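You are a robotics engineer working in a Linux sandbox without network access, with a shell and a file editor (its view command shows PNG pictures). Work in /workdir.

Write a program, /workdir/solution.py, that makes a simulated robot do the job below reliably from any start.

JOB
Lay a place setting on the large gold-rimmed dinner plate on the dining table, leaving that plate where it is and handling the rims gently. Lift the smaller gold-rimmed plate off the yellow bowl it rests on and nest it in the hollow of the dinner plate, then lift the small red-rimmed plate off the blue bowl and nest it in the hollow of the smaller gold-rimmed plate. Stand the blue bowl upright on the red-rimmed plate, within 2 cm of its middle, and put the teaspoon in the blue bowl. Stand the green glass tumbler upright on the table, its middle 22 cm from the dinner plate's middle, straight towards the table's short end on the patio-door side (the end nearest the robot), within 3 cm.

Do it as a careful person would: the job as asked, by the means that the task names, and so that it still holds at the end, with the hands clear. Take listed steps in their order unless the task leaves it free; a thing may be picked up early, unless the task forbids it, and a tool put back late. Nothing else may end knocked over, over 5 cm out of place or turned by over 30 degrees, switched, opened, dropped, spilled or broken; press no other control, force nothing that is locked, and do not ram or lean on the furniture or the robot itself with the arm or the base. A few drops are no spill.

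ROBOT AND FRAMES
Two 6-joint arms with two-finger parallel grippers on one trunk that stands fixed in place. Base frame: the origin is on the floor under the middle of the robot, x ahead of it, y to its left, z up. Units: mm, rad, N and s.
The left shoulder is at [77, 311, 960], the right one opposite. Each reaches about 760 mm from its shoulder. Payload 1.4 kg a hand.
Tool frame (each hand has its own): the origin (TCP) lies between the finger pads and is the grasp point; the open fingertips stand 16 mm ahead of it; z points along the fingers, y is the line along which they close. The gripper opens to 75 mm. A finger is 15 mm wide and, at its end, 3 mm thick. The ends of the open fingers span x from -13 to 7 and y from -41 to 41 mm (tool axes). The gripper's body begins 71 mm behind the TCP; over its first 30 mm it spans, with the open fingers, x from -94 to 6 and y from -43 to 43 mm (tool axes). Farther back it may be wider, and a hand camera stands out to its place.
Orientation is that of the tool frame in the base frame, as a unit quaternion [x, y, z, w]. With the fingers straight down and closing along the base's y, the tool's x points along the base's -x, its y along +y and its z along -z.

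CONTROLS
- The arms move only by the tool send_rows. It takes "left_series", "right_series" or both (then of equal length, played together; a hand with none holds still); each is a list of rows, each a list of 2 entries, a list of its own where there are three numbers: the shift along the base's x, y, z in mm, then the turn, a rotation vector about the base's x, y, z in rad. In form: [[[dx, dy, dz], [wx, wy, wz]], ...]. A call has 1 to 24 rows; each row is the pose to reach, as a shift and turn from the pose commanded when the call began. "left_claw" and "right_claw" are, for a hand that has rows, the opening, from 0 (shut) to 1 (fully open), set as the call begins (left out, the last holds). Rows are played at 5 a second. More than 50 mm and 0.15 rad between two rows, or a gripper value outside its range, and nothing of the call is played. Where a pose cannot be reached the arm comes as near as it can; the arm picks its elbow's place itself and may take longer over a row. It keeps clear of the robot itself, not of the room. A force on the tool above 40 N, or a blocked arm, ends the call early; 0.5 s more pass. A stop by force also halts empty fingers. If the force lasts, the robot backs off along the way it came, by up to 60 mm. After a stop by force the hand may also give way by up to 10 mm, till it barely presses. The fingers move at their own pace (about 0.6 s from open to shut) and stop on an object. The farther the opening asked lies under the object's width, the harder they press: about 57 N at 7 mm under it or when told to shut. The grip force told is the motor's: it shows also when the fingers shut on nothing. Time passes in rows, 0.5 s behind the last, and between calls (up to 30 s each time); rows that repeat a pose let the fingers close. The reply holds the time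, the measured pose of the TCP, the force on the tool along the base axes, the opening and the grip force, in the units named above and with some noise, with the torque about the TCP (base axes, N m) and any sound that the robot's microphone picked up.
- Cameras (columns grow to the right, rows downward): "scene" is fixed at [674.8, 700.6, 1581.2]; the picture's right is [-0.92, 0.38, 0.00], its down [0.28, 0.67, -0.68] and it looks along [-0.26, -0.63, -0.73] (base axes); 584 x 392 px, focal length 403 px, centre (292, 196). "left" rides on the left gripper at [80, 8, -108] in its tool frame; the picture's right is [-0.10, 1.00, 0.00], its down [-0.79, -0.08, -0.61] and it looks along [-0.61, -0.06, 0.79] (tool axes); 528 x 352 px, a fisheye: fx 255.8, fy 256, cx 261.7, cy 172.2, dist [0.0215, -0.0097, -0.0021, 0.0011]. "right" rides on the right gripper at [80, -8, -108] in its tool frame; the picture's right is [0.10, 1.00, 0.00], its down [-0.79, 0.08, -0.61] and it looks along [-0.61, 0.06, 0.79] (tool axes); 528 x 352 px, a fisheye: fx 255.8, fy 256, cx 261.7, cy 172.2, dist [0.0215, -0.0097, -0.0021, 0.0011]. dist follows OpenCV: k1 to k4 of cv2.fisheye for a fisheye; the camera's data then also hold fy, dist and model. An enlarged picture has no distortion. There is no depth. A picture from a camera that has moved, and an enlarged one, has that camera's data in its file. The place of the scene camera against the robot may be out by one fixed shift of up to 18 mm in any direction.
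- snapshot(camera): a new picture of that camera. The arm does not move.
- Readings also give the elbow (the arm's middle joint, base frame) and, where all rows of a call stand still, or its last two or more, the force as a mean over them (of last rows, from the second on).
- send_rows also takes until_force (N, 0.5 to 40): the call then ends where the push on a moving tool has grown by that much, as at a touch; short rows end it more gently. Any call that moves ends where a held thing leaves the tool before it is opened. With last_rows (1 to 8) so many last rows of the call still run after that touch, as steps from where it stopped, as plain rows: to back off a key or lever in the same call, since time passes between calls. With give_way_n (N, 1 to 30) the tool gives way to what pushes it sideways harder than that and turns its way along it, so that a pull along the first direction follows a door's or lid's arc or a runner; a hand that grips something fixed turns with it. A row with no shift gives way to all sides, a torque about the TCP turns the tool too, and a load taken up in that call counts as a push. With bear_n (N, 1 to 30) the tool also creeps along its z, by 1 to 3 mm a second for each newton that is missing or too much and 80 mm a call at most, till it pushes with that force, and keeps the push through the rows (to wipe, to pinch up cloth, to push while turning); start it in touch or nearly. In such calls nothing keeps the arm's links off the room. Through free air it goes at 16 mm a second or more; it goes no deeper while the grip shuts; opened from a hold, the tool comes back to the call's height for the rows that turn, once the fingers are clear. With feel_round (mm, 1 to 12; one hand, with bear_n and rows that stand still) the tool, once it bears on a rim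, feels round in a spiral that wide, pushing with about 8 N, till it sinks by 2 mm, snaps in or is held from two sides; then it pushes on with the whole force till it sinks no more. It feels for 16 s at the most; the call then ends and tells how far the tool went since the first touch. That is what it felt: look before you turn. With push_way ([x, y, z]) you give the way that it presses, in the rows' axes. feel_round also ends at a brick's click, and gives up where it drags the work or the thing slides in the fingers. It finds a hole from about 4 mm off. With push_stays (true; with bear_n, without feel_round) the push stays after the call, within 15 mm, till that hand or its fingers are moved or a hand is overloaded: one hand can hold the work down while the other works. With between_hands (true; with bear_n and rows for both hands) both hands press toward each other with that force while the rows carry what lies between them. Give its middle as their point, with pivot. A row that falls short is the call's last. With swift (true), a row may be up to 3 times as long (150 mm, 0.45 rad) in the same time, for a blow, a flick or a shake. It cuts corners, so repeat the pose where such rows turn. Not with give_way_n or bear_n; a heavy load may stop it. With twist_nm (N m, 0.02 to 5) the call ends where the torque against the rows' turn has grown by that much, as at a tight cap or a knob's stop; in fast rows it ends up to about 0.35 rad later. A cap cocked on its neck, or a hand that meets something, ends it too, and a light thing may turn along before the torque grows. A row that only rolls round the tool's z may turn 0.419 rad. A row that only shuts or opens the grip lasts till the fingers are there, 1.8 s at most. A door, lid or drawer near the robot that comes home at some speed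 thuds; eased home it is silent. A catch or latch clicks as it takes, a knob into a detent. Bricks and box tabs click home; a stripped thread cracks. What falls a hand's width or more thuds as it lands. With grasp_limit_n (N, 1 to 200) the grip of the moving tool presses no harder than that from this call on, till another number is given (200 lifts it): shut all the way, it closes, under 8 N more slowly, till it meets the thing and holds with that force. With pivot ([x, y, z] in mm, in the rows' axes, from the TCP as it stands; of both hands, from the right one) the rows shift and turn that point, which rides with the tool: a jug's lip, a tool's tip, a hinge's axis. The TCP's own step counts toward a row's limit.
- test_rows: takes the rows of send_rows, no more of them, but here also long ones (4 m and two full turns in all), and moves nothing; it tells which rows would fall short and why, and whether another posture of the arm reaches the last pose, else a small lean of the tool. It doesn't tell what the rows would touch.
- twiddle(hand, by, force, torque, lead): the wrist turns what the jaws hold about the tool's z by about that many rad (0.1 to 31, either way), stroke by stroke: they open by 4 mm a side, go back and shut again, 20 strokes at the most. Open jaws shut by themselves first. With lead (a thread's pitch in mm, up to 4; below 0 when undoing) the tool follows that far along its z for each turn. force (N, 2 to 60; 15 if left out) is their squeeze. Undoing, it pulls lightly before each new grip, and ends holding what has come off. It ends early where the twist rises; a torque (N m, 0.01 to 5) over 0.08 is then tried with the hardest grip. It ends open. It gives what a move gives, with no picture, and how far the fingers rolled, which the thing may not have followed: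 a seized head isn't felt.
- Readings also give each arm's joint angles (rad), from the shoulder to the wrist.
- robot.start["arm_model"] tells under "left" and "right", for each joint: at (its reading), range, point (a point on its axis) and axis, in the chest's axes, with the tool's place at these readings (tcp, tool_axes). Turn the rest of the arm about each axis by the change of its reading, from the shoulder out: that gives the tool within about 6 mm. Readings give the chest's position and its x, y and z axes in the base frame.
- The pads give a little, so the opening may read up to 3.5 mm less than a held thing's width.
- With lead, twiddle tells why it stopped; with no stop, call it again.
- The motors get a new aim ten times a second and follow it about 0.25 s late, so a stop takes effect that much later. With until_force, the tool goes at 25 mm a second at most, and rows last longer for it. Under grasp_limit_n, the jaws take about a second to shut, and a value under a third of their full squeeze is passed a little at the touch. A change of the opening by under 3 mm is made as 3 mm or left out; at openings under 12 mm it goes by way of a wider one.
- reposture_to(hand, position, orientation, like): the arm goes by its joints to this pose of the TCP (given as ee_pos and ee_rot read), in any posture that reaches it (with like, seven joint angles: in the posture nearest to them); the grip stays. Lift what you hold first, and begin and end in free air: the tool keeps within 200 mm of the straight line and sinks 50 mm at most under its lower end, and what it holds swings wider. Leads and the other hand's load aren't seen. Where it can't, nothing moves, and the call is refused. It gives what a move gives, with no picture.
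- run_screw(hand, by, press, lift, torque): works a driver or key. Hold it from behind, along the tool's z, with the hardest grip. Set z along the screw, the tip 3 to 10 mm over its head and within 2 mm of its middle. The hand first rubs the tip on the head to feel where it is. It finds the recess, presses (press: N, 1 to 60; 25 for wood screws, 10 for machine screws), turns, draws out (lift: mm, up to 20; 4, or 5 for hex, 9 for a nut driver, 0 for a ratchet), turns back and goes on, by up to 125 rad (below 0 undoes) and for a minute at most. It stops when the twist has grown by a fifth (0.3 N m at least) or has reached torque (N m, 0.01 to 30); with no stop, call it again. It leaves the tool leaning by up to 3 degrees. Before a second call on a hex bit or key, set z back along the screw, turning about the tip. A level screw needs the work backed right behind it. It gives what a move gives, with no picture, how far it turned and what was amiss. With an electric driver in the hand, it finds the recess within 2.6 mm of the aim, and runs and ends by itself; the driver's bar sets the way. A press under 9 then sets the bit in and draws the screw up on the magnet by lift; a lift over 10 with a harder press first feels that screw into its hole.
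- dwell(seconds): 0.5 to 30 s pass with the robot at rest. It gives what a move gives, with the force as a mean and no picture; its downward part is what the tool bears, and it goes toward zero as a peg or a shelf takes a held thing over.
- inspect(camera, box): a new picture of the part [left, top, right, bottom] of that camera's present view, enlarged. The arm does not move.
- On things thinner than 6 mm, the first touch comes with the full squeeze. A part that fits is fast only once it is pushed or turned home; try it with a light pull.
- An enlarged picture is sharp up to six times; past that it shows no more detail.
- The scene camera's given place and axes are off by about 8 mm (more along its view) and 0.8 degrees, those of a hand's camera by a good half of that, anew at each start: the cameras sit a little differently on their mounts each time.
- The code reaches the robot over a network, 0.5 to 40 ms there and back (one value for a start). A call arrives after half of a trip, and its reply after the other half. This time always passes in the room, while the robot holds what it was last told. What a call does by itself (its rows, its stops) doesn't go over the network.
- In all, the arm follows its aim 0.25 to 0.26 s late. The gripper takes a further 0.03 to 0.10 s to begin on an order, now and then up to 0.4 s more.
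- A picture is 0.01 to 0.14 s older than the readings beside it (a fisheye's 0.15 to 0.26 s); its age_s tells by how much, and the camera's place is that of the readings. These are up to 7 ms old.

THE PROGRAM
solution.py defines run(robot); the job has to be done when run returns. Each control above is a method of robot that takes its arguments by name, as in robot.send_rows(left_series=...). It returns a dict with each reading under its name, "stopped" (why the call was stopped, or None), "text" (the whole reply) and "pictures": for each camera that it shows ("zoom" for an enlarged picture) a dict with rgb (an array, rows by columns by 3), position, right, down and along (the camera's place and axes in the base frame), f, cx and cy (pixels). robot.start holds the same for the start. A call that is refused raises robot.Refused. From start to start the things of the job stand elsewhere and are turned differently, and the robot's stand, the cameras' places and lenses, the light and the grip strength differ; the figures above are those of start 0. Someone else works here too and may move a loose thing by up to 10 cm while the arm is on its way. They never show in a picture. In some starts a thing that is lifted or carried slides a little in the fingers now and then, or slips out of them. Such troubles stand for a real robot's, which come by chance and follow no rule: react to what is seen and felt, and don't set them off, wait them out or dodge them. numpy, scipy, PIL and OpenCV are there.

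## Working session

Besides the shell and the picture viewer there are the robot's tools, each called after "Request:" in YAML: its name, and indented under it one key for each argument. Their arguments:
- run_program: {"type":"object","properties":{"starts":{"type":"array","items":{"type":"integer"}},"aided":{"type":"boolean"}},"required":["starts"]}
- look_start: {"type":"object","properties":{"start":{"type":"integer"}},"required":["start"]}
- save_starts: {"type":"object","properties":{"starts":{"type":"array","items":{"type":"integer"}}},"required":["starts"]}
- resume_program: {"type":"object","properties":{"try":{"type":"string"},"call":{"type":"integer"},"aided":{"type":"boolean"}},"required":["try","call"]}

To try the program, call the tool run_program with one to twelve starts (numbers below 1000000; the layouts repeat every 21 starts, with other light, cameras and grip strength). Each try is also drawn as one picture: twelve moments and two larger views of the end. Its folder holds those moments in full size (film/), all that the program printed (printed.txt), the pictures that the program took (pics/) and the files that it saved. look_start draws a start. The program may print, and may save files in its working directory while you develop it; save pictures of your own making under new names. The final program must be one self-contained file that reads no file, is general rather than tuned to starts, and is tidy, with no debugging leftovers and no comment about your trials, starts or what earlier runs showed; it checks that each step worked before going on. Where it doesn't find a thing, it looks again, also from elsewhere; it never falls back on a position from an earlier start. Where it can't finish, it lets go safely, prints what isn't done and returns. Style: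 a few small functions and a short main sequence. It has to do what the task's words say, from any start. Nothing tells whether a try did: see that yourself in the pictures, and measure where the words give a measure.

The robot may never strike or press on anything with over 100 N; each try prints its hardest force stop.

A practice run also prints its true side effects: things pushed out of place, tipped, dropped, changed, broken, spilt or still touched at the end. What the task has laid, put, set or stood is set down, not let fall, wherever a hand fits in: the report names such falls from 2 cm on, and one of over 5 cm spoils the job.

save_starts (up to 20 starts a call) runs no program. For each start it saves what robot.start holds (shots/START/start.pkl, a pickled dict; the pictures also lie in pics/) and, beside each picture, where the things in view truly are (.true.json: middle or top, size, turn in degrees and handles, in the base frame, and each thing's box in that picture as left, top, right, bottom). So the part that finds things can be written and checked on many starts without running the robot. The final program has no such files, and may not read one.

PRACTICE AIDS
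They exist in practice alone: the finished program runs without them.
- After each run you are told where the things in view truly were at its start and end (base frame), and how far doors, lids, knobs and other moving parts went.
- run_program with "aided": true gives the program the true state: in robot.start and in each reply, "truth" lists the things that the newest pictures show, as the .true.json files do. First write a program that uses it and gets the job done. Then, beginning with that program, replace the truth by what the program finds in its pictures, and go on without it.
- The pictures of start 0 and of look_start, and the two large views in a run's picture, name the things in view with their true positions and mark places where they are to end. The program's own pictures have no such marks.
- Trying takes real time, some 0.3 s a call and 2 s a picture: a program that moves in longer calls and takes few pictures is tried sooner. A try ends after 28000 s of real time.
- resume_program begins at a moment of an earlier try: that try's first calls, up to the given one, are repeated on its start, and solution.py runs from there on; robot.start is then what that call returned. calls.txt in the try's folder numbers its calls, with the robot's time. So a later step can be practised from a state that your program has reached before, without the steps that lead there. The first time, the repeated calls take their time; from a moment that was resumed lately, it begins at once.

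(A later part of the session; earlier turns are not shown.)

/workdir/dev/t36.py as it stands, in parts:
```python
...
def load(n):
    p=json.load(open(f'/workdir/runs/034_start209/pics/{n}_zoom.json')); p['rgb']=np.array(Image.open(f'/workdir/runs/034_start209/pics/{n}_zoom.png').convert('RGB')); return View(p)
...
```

Request:
run_program:
  starts: [203,204,205,206,207,208,210,211,213,214,230,251]

```text
start 203: the program ran to its end; ended at 377 s after 267 calls; force stops 0; side effects: none; picture: runs/037_start203/film.png
truly, at the start (base frame, mm): gold rimmed dessert plate middle [479.0, 271.0, 859.0], turned -180.0 degrees; gold rimmed dinner plate middle [551.0, 23.0, 781.0], turned 180.0 degrees; holiday side plate middle [480.0, -259.0, 834.0], turned -180.0 degrees; blue cereal bowl middle [480.0, -260.0, 802.0], turned -180.0 degrees; green juice tumbler middle [233.0, -41.0, 813.0], turned -136.0 degrees; teaspoon middle [288.0, 180.0, 773.0], turned -177.0 degrees; pewter centerpiece dish middle [470.0, 700.0, 810.0], turned -180.0 degrees; yellow latte bowl middle [480.0, 270.0, 810.0], turned -180.0 degrees
truly, at the end (base frame, mm): gold rimmed dessert plate middle [551.0, 23.0, 782.0], turned 170.0 degrees; gold rimmed dinner plate middle [551.0, 23.0, 781.0], turned 180.0 degrees; holiday side plate middle [552.0, 22.0, 785.0], turned -179.0 degrees; blue cereal bowl middle [551.0, 23.0, 813.0], turned -178.0 degrees; green juice tumbler middle [554.0, -194.0, 813.0], turned -155.0 degrees; teaspoon middle [574.0, 23.0, 821.0], turned 179.0 degrees; yellow latte bowl middle [480.0, 270.0, 810.0], turned 179.0 degrees
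The place is laid.

start 204: the program ran to its end; ended at 312 s after 236 calls; force stops 0; side effects: none; picture: runs/037_start204/film.png
truly, at the start (base frame, mm): gold rimmed dessert plate middle [480.0, 320.0, 859.0], turned -180.0 degrees; gold rimmed dinner plate middle [444.0, 98.0, 781.0], turned 180.0 degrees; holiday side plate middle [480.0, -209.0, 834.0], turned -180.0 degrees; blue cereal bowl middle [480.0, -210.0, 802.0], turned -180.0 degrees; green juice tumbler middle [311.0, -164.0, 813.0], turned 99.0 degrees; teaspoon middle [314.0, 296.0, 773.0], turned 34.0 degrees; pewter centerpiece dish middle [470.0, 750.0, 810.0], turned -180.0 degrees; yellow latte bowl middle [480.0, 320.0, 810.0], turned -180.0 degrees
truly, at the end (base frame, mm): gold rimmed dessert plate middle [445.0, 97.0, 782.0], turned 152.0 degrees; gold rimmed dinner plate middle [444.0, 98.0, 781.0], turned -180.0 degrees; holiday side plate middle [446.0, 98.0, 785.0], turned -172.0 degrees; blue cereal bowl middle [446.0, 100.0, 813.0], turned -167.0 degrees; green juice tumbler middle [432.0, -126.0, 813.0], turned 93.0 degrees; teaspoon middle [441.0, 80.0, 821.0], turned 79.0 degrees; yellow latte bowl middle [480.0, 320.0, 810.0], turned 179.0 degrees
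Setback with the teaspoon: stopped in row 6 (left hand): the held thing left the tool; the commanded pose is now the measured one
The place is laid.

start 205: the program ran to its end; ended at 395 s after 245 calls; force stops 0; side effects: none; picture: runs/037_start205/film.png
truly, at the start (base frame, mm): gold rimmed dessert plate middle [480.0, 270.0, 859.0], turned -180.0 degrees; gold rimmed dinner plate middle [520.0, 19.0, 781.0], turned 180.0 degrees; holiday side plate middle [480.0, -259.0, 834.0], turned -180.0 degrees; blue cereal bowl middle [480.0, -260.0, 802.0], turned -180.0 degrees; green juice tumbler middle [251.0, -88.0, 813.0], turned 100.0 degrees; teaspoon middle [313.0, 228.0, 773.0], turned -85.0 degrees; pewter centerpiece dish middle [470.0, 700.0, 810.0], turned -180.0 degrees; yellow latte bowl middle [480.0, 270.0, 810.0], turned -180.0 degrees
truly, at the end (base frame, mm): gold rimmed dessert plate middle [520.0, 21.0, 782.0], turned 148.0 degrees; gold rimmed dinner plate middle [520.0, 19.0, 781.0], turned -180.0 degrees; holiday side plate middle [522.0, 22.0, 785.0], turned -178.0 degrees; blue cereal bowl middle [521.0, 24.0, 813.0], turned -177.0 degrees; green juice tumbler middle [520.0, -195.0, 813.0], turned 98.0 degrees; teaspoon middle [542.0, 26.0, 820.0], turned -171.0 degrees
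The place is laid.

start 206: the program ran to its end; ended at 288 s after 208 calls; force stops 0; side effects: none; picture: runs/037_start206/film.png
truly, at the start (base frame, mm): gold rimmed dessert plate middle [530.0, 270.0, 859.0], turned -180.0 degrees; gold rimmed dinner plate middle [528.0, 20.0, 781.0], turned 180.0 degrees; holiday side plate middle [530.0, -259.0, 834.0], turned -180.0 degrees; blue cereal bowl middle [530.0, -260.0, 802.0], turned -180.0 degrees; green juice tumbler middle [334.0, -201.0, 813.0], turned -100.0 degrees; dining table top [790.0, 775.0, 770.0], turned -180.0 degrees; teaspoon middle [333.0, 272.0, 773.0], turned -1.0 degrees; yellow latte bowl middle [530.0, 270.0, 810.0], turned -180.0 degrees; pewter centerpiece dish middle [520.0, 700.0, 810.0], turned -180.0 degrees; red ceramic tree middle [830.0, 300.0, 880.0], turned -180.0 degrees
truly, at the end (base frame, mm): gold rimmed dessert plate middle [527.0, 18.0, 782.0], turned 159.0 degrees; gold rimmed dinner plate middle [528.0, 20.0, 781.0], turned 180.0 degrees; holiday side plate middle [528.0, 19.0, 785.0], turned 172.0 degrees; blue cereal bowl middle [528.0, 18.0, 813.0], turned -177.0 degrees; green juice tumbler middle [531.0, -199.0, 813.0], turned -100.0 degrees; dining table top [790.0, 775.0, 770.0], turned -180.0 degrees; teaspoon middle [511.0, -5.0, 822.0], turned 51.0 degrees; yellow latte bowl middle [530.0, 270.0, 810.0], turned 180.0 degrees
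The place is laid.

start 207: the program ran to its end; ended at 295 s after 209 calls; force stops 0; side effects: none; picture: runs/037_start207/film.png
truly, at the start (base frame, mm): gold rimmed dessert plate middle [530.0, 270.0, 859.0], turned -180.0 degrees; gold rimmed dinner plate middle [522.0, 11.0, 781.0], turned 180.0 degrees; holiday side plate middle [530.0, -259.0, 834.0], turned -180.0 degrees; blue cereal bowl middle [530.0, -260.0, 802.0], turned -180.0 degrees; green juice tumbler middle [273.0, -254.0, 813.0], turned -97.0 degrees; teaspoon middle [301.0, 287.0, 773.0], turned -78.0 degrees; yellow latte bowl middle [530.0, 270.0, 810.0], turned -180.0 degrees; pewter centerpiece dish middle [520.0, 700.0, 810.0], turned -180.0 degrees; red ceramic tree middle [830.0, 300.0, 880.0], turned -180.0 degrees
truly, at the end (base frame, mm): gold rimmed dessert plate middle [517.0, 14.0, 782.0], turned 160.0 degrees; gold rimmed dinner plate middle [522.0, 11.0, 781.0], turned 180.0 degrees; holiday side plate middle [519.0, 14.0, 785.0], turned 157.0 degrees; blue cereal bowl middle [518.0, 16.0, 813.0], turned 178.0 degrees; green juice tumbler middle [522.0, -207.0, 813.0], turned -98.0 degrees; teaspoon middle [539.0, 17.0, 820.0], turned -174.0 degrees; yellow latte bowl middle [530.0, 270.0, 810.0], turned 180.0 degrees
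The place is laid.

start 208: the program ran to its end; ended at 280 s after 206 calls; force stops 0; side effects: none; picture: runs/037_start208/film.png
truly, at the start (base frame, mm): gold rimmed dessert plate middle [530.0, 320.0, 859.0], turned -180.0 degrees; gold rimmed dinner plate middle [534.0, 56.0, 781.0], turned 180.0 degrees; holiday side plate middle [530.0, -209.0, 834.0], turned -180.0 degrees; blue cereal bowl middle [530.0, -210.0, 802.0], turned -180.0 degrees; green juice tumbler middle [361.0, -172.0, 813.0], turned 174.0 degrees; teaspoon middle [329.0, 273.0, 773.0], turned -151.0 degrees; pewter centerpiece dish middle [520.0, 750.0, 810.0], turned -180.0 degrees; yellow latte bowl middle [530.0, 320.0, 810.0], turned -180.0 degrees
truly, at the end (base frame, mm): gold rimmed dessert plate middle [533.0, 57.0, 782.0], turned 147.0 degrees; gold rimmed dinner plate middle [533.0, 56.0, 781.0], turned 180.0 degrees; holiday side plate middle [535.0, 54.0, 785.0], turned 164.0 degrees; blue cereal bowl middle [531.0, 56.0, 813.0], turned 178.0 degrees; green juice tumbler middle [534.0, -158.0, 813.0], turned 175.0 degrees; dining table top [790.0, 825.0, 770.0], turned -180.0 degrees; teaspoon middle [549.0, 66.0, 821.0], turned -148.0 degrees; yellow latte bowl middle [530.0, 320.0, 810.0], turned -180.0 degrees
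The place is laid.

start 210: the program ran to its end; ended at 389 s after 236 calls; force stops 0; side effects: none; picture: runs/037_start210/film.png
truly, at the start (base frame, mm): gold rimmed dessert plate middle [530.0, 320.0, 859.0], turned -180.0 degrees; gold rimmed dinner plate middle [614.0, 19.0, 781.0], turned 180.0 degrees; holiday side plate middle [530.0, -209.0, 834.0], turned -180.0 degrees; blue cereal bowl middle [530.0, -210.0, 802.0], turned -180.0 degrees; green juice tumbler middle [311.0, -146.0, 813.0], turned 94.0 degrees; teaspoon middle [357.0, 115.0, 773.0], turned -21.0 degrees; yellow latte bowl middle [530.0, 320.0, 810.0], turned -180.0 degrees; pewter centerpiece dish middle [520.0, 750.0, 810.0], turned -180.0 degrees
truly, at the end (base frame, mm): gold rimmed dessert plate middle [613.0, 22.0, 782.0], turned 144.0 degrees; gold rimmed dinner plate middle [613.0, 19.0, 781.0], turned 180.0 degrees; holiday side plate middle [615.0, 21.0, 785.0], turned 162.0 degrees; blue cereal bowl middle [614.0, 23.0, 813.0], turned 178.0 degrees; green juice tumbler middle [611.0, -195.0, 813.0], turned 94.0 degrees; dining table top [790.0, 825.0, 770.0], turned -180.0 degrees; teaspoon middle [600.0, 0.0, 822.0], turned 40.0 degrees
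The place is laid.

start 211: the program ran to its end; ended at 295 s after 211 calls; force stops 0; side effects: none; picture: runs/037_start211/film.png
truly, at the start (base frame, mm): gold rimmed dessert plate middle [530.0, 320.0, 859.0], turned -180.0 degrees; gold rimmed dinner plate middle [562.0, 48.0, 781.0], turned 180.0 degrees; holiday side plate middle [530.0, -209.0, 834.0], turned -180.0 degrees; blue cereal bowl middle [530.0, -210.0, 802.0], turned -180.0 degrees; green juice tumbler middle [285.0, -74.0, 813.0], turned 137.0 degrees; teaspoon middle [372.0, 268.0, 773.0], turned 51.0 degrees; pewter centerpiece dish middle [520.0, 750.0, 810.0], turned -180.0 degrees; yellow latte bowl middle [530.0, 320.0, 810.0], turned -180.0 degrees
truly, at the end (base frame, mm): gold rimmed dessert plate middle [561.0, 49.0, 782.0], turned 172.0 degrees; gold rimmed dinner plate middle [562.0, 48.0, 781.0], turned -180.0 degrees; holiday side plate middle [564.0, 48.0, 785.0], turned -179.0 degrees; blue cereal bowl middle [563.0, 50.0, 813.0], turned -173.0 degrees; green juice tumbler middle [559.0, -169.0, 813.0], turned 137.0 degrees; teaspoon middle [560.0, 29.0, 821.0], turned 70.0 degrees; yellow latte bowl middle [530.0, 320.0, 810.0], turned 180.0 degrees
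The place is laid.

start 213: the program ran to its end; ended at 290 s after 210 calls; force stops 0; side effects: none; picture: runs/037_start213/film.png
truly, at the start (base frame, mm): gold rimmed dessert plate middle [480.0, 270.0, 859.0], turned -180.0 degrees; gold rimmed dinner plate middle [443.0, 7.0, 781.0], turned 180.0 degrees; holiday side plate middle [480.0, -259.0, 834.0], turned -180.0 degrees; blue cereal bowl middle [480.0, -260.0, 802.0], turned -180.0 degrees; green juice tumbler middle [239.0, -247.0, 813.0], turned -2.0 degrees; dining table top [740.0, 775.0, 770.0], turned -180.0 degrees; teaspoon middle [265.0, 261.0, 773.0], turned 102.0 degrees; pewter centerpiece dish middle [470.0, 700.0, 810.0], turned -180.0 degrees; yellow latte bowl middle [480.0, 270.0, 810.0], turned -180.0 degrees
truly, at the end (base frame, mm): gold rimmed dessert plate middle [440.0, 7.0, 782.0], turned 158.0 degrees; gold rimmed dinner plate middle [443.0, 7.0, 781.0], turned -180.0 degrees; holiday side plate middle [438.0, 5.0, 785.0], turned -179.0 degrees; blue cereal bowl middle [436.0, 3.0, 813.0], turned 178.0 degrees; green juice tumbler middle [446.0, -208.0, 813.0], turned -1.0 degrees; teaspoon middle [432.0, -17.0, 820.0], turned 82.0 degrees; yellow latte bowl middle [480.0, 270.0, 810.0], turned 180.0 degrees; pewter centerpiece dish middle [470.0, 700.0, 810.0], turned -180.0 degrees
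The place is laid.

start 214: the program ran to its end; ended at 287 s after 206 calls; force stops 0; side effects: none; picture: runs/037_start214/film.png
truly, at the start (base frame, mm): gold rimmed dessert plate middle [530.0, 220.0, 859.0], turned -180.0 degrees; gold rimmed dinner plate middle [523.0, -80.0, 781.0], turned 180.0 degrees; holiday side plate middle [530.0, -309.0, 834.0], turned -180.0 degrees; blue cereal bowl middle [530.0, -310.0, 802.0], turned -180.0 degrees; green juice tumbler middle [306.0, -137.0, 813.0], turned -107.0 degrees; teaspoon middle [303.0, 49.0, 773.0], turned -68.0 degrees; yellow latte bowl middle [530.0, 220.0, 810.0], turned -180.0 degrees; pewter centerpiece dish middle [520.0, 650.0, 810.0], turned -180.0 degrees; red ceramic tree middle [830.0, 250.0, 880.0], turned -180.0 degrees
truly, at the end (base frame, mm): gold rimmed dessert plate middle [521.0, -80.0, 782.0], turned 141.0 degrees; gold rimmed dinner plate middle [523.0, -80.0, 781.0], turned 180.0 degrees; holiday side plate middle [523.0, -80.0, 785.0], turned -159.0 degrees; blue cereal bowl middle [520.0, -79.0, 813.0], turned -175.0 degrees; green juice tumbler middle [524.0, -295.0, 813.0], turned -107.0 degrees; teaspoon middle [527.0, -58.0, 821.0], turned -92.0 degrees; yellow latte bowl middle [530.0, 220.0, 810.0], turned 180.0 degrees; pewter centerpiece dish middle [520.0, 650.0, 810.0], turned -180.0 degrees
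The place is laid.

start 230: the program ran to its end; ended at 393 s after 247 calls; force stops 0; side effects: none; picture: runs/037_start230/film.png
truly, at the start (base frame, mm): gold rimmed dessert plate middle [580.0, 220.0, 859.0], turned -180.0 degrees; gold rimmed dinner plate middle [604.0, -78.0, 781.0], turned 180.0 degrees; holiday side plate middle [580.0, -309.0, 834.0], turned -180.0 degrees; blue cereal bowl middle [580.0, -310.0, 802.0], turned -180.0 degrees; green juice tumbler middle [331.0, -292.0, 813.0], turned 136.0 degrees; teaspoon middle [425.0, 205.0, 773.0], turned 64.0 degrees; yellow latte bowl middle [580.0, 220.0, 810.0], turned -180.0 degrees; pewter centerpiece dish middle [570.0, 650.0, 810.0], turned -180.0 degrees
truly, at the end (base frame, mm): gold rimmed dessert plate middle [604.0, -76.0, 782.0], turned 158.0 degrees; gold rimmed dinner plate middle [604.0, -78.0, 781.0], turned 180.0 degrees; holiday side plate middle [606.0, -76.0, 785.0], turned 160.0 degrees; blue cereal bowl middle [605.0, -74.0, 813.0], turned 179.0 degrees; green juice tumbler middle [607.0, -297.0, 813.0], turned 136.0 degrees; teaspoon middle [609.0, -99.0, 821.0], turned 74.0 degrees
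The place is laid.

start 251: the program ran to its end; ended at 302 s after 215 calls; force stops 0; side effects: none; picture: runs/037_start251/film.png
truly, at the start (base frame, mm): gold rimmed dessert plate middle [580.0, 220.0, 859.0], turned -180.0 degrees; gold rimmed dinner plate middle [604.0, -78.0, 781.0], turned 180.0 degrees; holiday side plate middle [580.0, -309.0, 834.0], turned -180.0 degrees; blue cereal bowl middle [580.0, -310.0, 802.0], turned -180.0 degrees; green juice tumbler middle [331.0, -292.0, 813.0], turned 136.0 degrees; teaspoon middle [425.0, 205.0, 773.0], turned 64.0 degrees; yellow latte bowl middle [580.0, 220.0, 810.0], turned -180.0 degrees; pewter centerpiece dish middle [570.0, 650.0, 810.0], turned -180.0 degrees
truly, at the end (base frame, mm): gold rimmed dessert plate middle [603.0, -76.0, 782.0], turned 158.0 degrees; gold rimmed dinner plate middle [604.0, -78.0, 781.0], turned -180.0 degrees; holiday side plate middle [604.0, -75.0, 785.0], turned 161.0 degrees; blue cereal bowl middle [600.0, -71.0, 813.0], turned 178.0 degrees; green juice tumbler middle [610.0, -297.0, 813.0], turned 136.0 degrees; teaspoon middle [598.0, -94.0, 821.0], turned 63.0 degrees; yellow latte bowl middle [580.0, 220.0, 810.0], turned -180.0 degrees
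The place is laid.
```

```bash
cd /workdir; md5sum solution.py bak/final_c.py runs/037_start251/solution.py; python3 - <<'E'
import numpy as np, glob
from PIL import Image, ImageDraw
R={203:((551,23),(551,23),(551,23),(552,22),(551,23),(554,-194),(574,23)),
204:((444,98),(444,98),(445,97),(446,98),(446,100),(432,-126),(441,80)),
205:((520,19),(520,19),(520,21),(522,22),(521,24),(520,-195),(542,26)),
206:((528,20),(528,20),(527,18),(528,19),(528,18),(531,-199),(511,-5)),
207:((522,11),(522,11),(517,14),(519,14),(518,16),(522,-207),(539,17)),
208:((534,56),(533,56),(533,57),(535,54),(531,56),(534,-158),(549,66)),
210:((614,19),(613,19),(613,22),(615,21),(614,23),(611,-195),(600,0)),
211:((562,48),(562,48),(561,49),(564,48),(563,50),(559,-169),(560,29)),
213:((443,7),(443,7),(440,7),(438,5),(436,3),(446,-208),(432,-17)),
214:((523,-80),(523,-80),(521,-80),(523,-80),(520,-79),(524,-295),(527,-58)),
230:((604,-78),(604,-78),(604,-76),(606,-76),(605,-74),(607,-297),(609,-99)),
251:((604,-78),(604,-78),(603,-76),(604,-75),(600,-71),(610,-297),(598,-94))}
n=np.linalg.norm
W=Image.new('RGB',(4*400,3*268))
for k,(s,v) in enumerate(R.items()):
    d0,d,g,r,b,t,sp=map(np.array,v)
    print(s,'dinner moved %.0f gold %.0f red %.0f bowl %.0f tumbler %.0f spoon %.0f'%(n(d-d0),n(g-d),n(r-g),n(b-r),n(t-d-[0,-220]),n(sp-b)))
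    f=sorted(glob.glob(f'runs/037_start{s}/pics/*_zoom.png'))[-3]
    i=Image.open(f).convert('RGB').resize((400,268)); ImageDraw.Draw(i).text((5,5),str(s),fill=(255,0,0)); W.paste(i,((k%4)*400,(k//4)*268))
W.save('/tmp/ends.png')
E
```

```text
2e712bd63c2cb1f263c7efaa8f43da60  solution.py
2e712bd63c2cb1f263c7efaa8f43da60  bak/final_c.py
2e712bd63c2cb1f263c7efaa8f43da60  runs/037_start251/solution.py
203 dinner moved 0 gold 0 red 1 bowl 1 tumbler 4 spoon 23
204 dinner moved 0 gold 1 red 1 bowl 2 tumbler 13 spoon 21
205 dinner moved 0 gold 2 red 2 bowl 2 tumbler 6 spoon 21
206 dinner moved 0 gold 2 red 1 bowl 1 tumbler 3 spoon 29
207 dinner moved 0 gold 6 red 2 bowl 2 tumbler 2 spoon 21
208 dinner moved 1 gold 1 red 4 bowl 4 tumbler 6 spoon 21
210 dinner moved 1 gold 3 red 2 bowl 2 tumbler 6 spoon 27
211 dinner moved 0 gold 1 red 3 bowl 2 tumbler 4 spoon 21
213 dinner moved 0 gold 3 red 3 bowl 3 tumbler 6 spoon 20
214 dinner moved 0 gold 2 red 2 bowl 3 tumbler 5 spoon 22
230 dinner moved 0 gold 2 red 2 bowl 2 tumbler 3 spoon 25
251 dinner moved 0 gold 2 red 1 bowl 6 tumbler 6 spoon 23
```

View /tmp/ends.png

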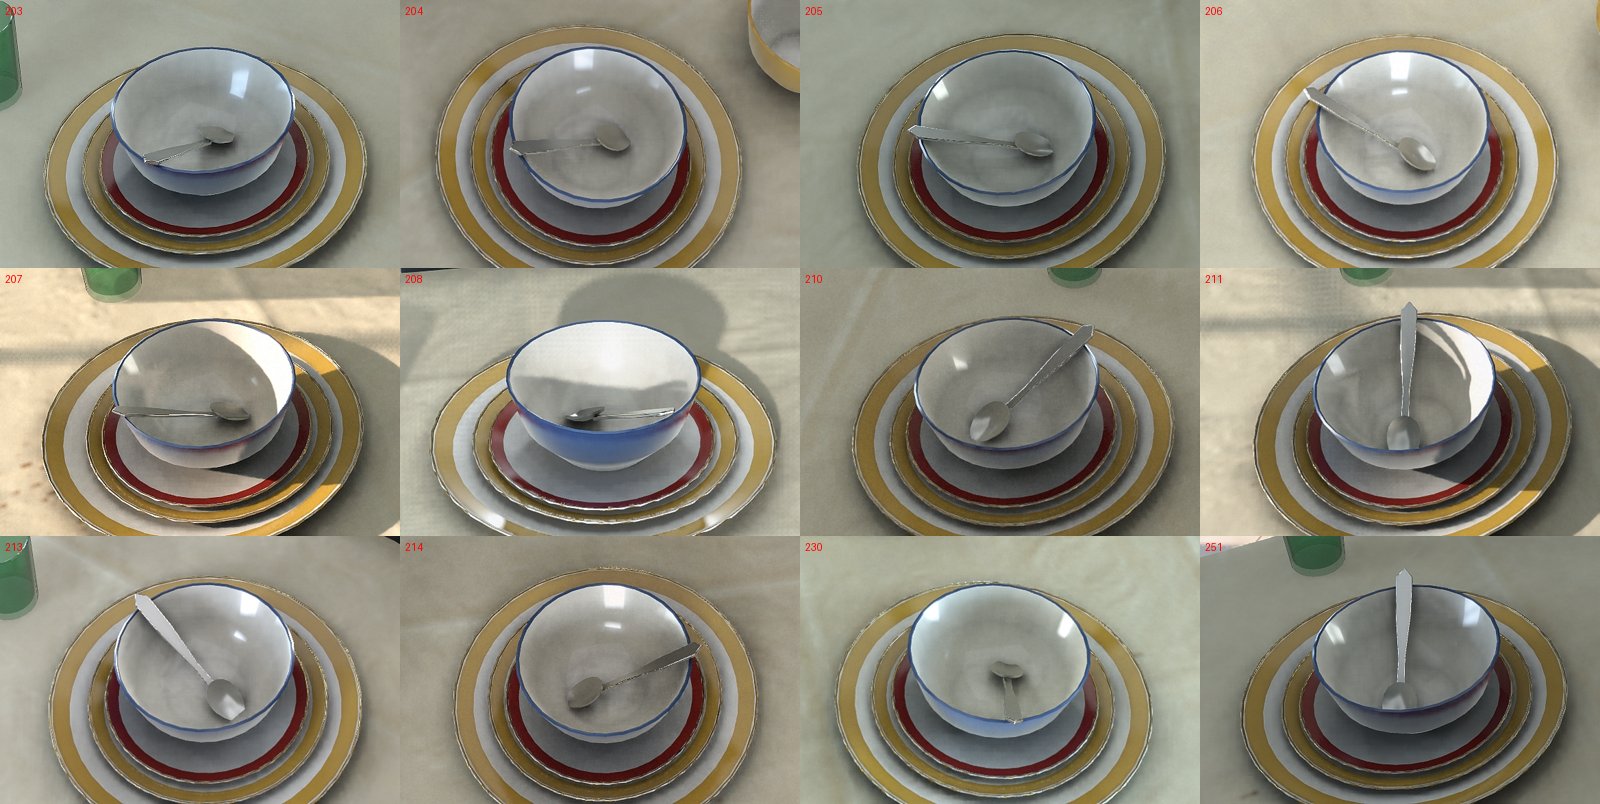

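View /workdir/runs/037_start204/film.png

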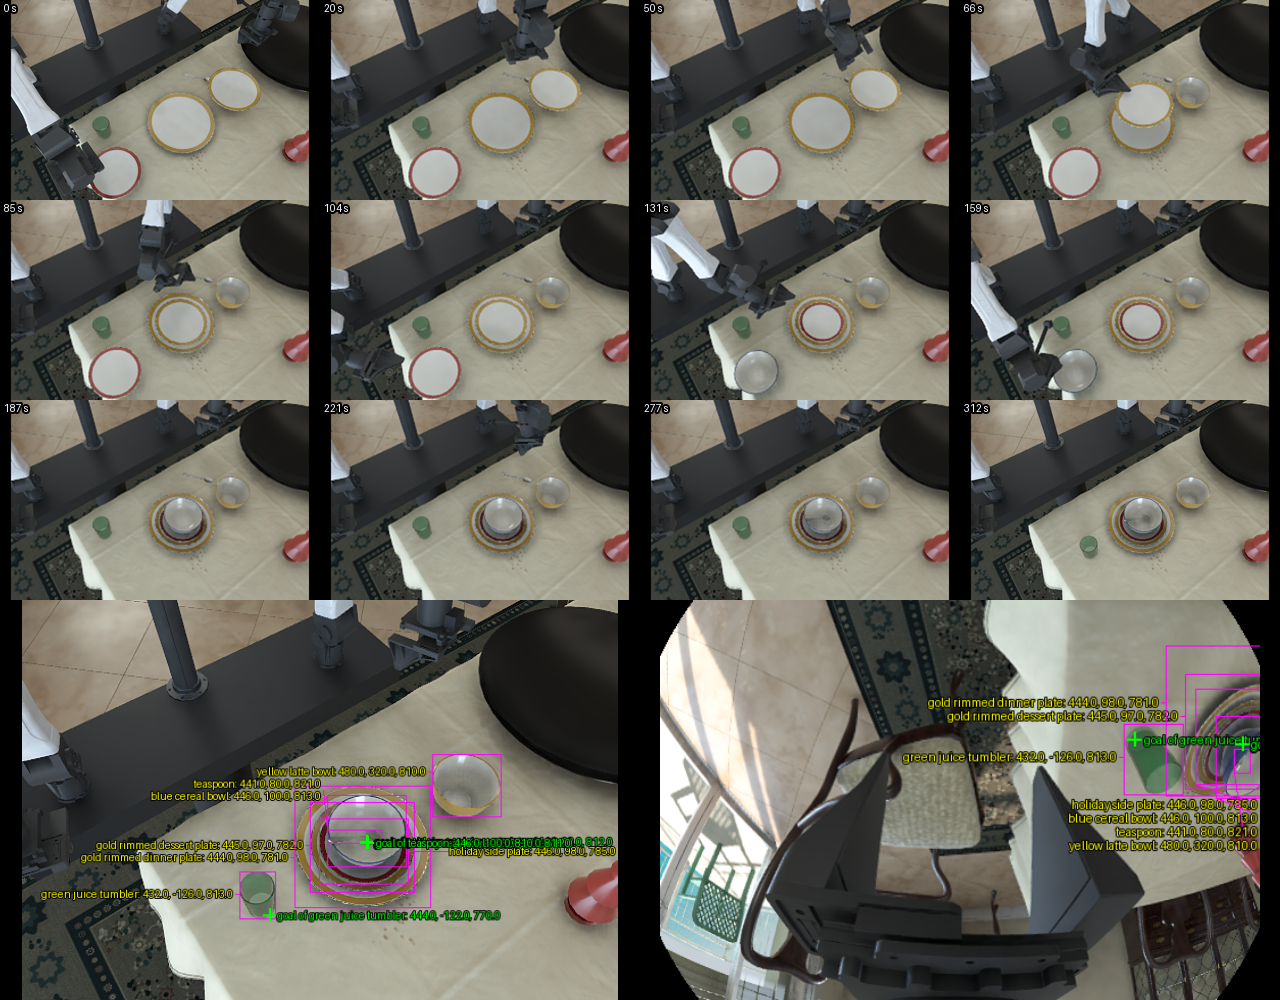

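```bash
cd /workdir; for s in 203 204 205 206 207 208 210 211 213 214 230 251; do d=runs/037_start$s; echo "$s camx $(python3 -c "import json;print(json.load(open('$d/pics/000_scene.json'))['position'][0])") : $(ls $d/pics | grep -E '(left|right).png' | grep -v '^000' | sed 's/_\(.\).*/\1/' | tr '\n' ' ')"; done; python3 -c "
from PIL import Image, ImageDraw
import glob
fs=[f for f in sorted(glob.glob('runs/037_start203/pics/*t.png')) if '/000' not in f]
W=Image.new('RGB',(5*320,((len(fs)+4)//5)*214))
for k,f in enumerate(fs):
    i=Image.open(f).convert('RGB').resize((320,214)); ImageDraw.Draw(i).text((3,3),f.split('/')[-1],fill=(255,255,0)); W.paste(i,((k%5)*320,(k//5)*214))
W.save('/tmp/m.png')"
```

```text
203 camx 1090.2 : 017l 021l 029r 033r 049l 091r 129r 167l 216r 227l 230l 236l 252l 271r 
204 camx 759.3 : 017l 021l 029r 033r 048l 090r 130r 172l 205l 223l 241r 
205 camx 501.7 : 023l 028l 040r 045r 068l 115r 159r 200l 221l 248r 
206 camx 1378.4 : 016l 020l 028r 032r 050l 095r 135r 172l 191l 210r 
207 camx 805.2 : 016l 020l 028r 032r 050l 095r 135r 172l 189l 210r 
208 camx 1505.3 : 017l 021l 029r 033r 050l 091r 130r 168l 185l 204r 
210 camx 374.3 : 023l 028l 042r 046r 068l 116r 157r 201l 218l 243r 
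211 camx 623.7 : 017l 021l 029r 033r 050l 095r 135r 172l 191l 212r 
213 camx 853.1 : 017l 021l 027r 032r 049l 093l 134r 173l 190l 211r 
214 camx 966.2 : 016l 020l 026r 031r 047l 096l 136r 172l 189l 208r 
230 camx 391.2 : 022l 027l 041r 045r 068l 117r 161r 204l 222l 250r 
251 camx 782.6 : 016l 020l 028r 032r 050l 095r 136r 173l 192l 215r 
```

View /tmp/m.png

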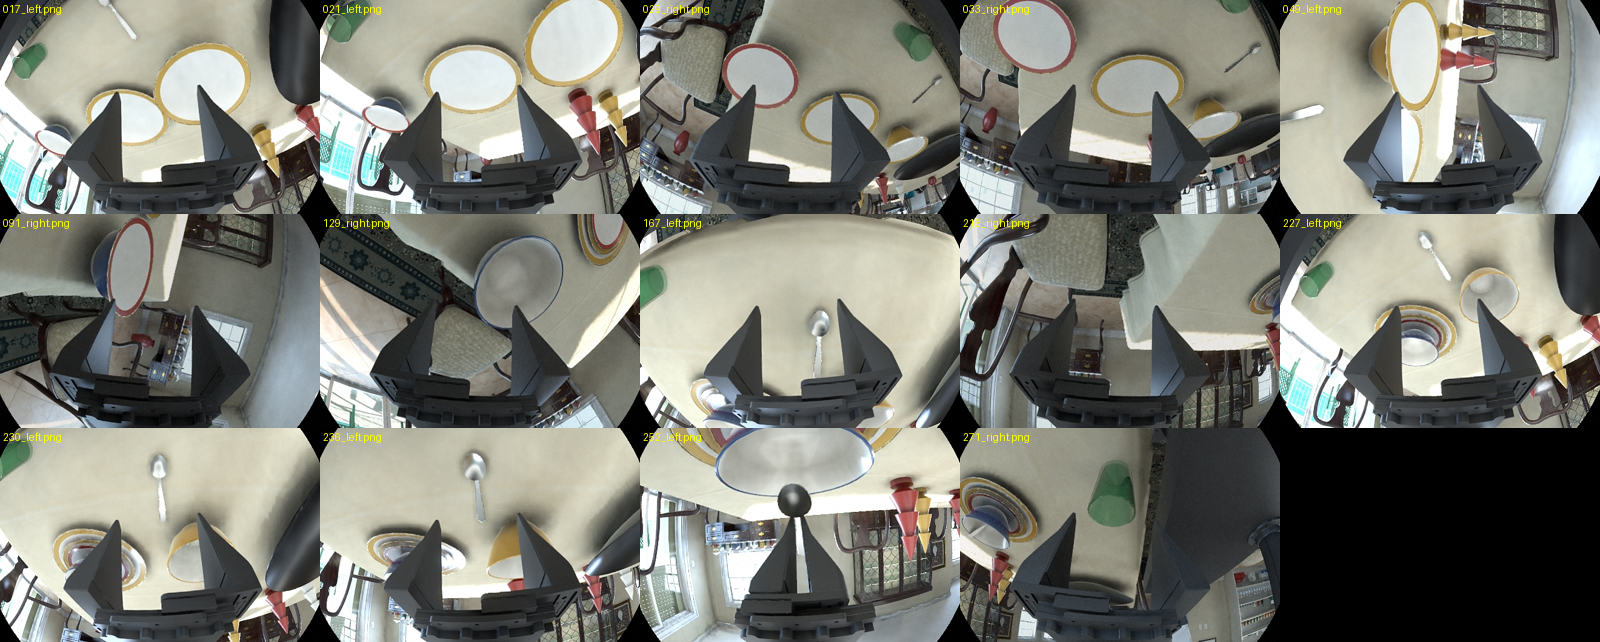

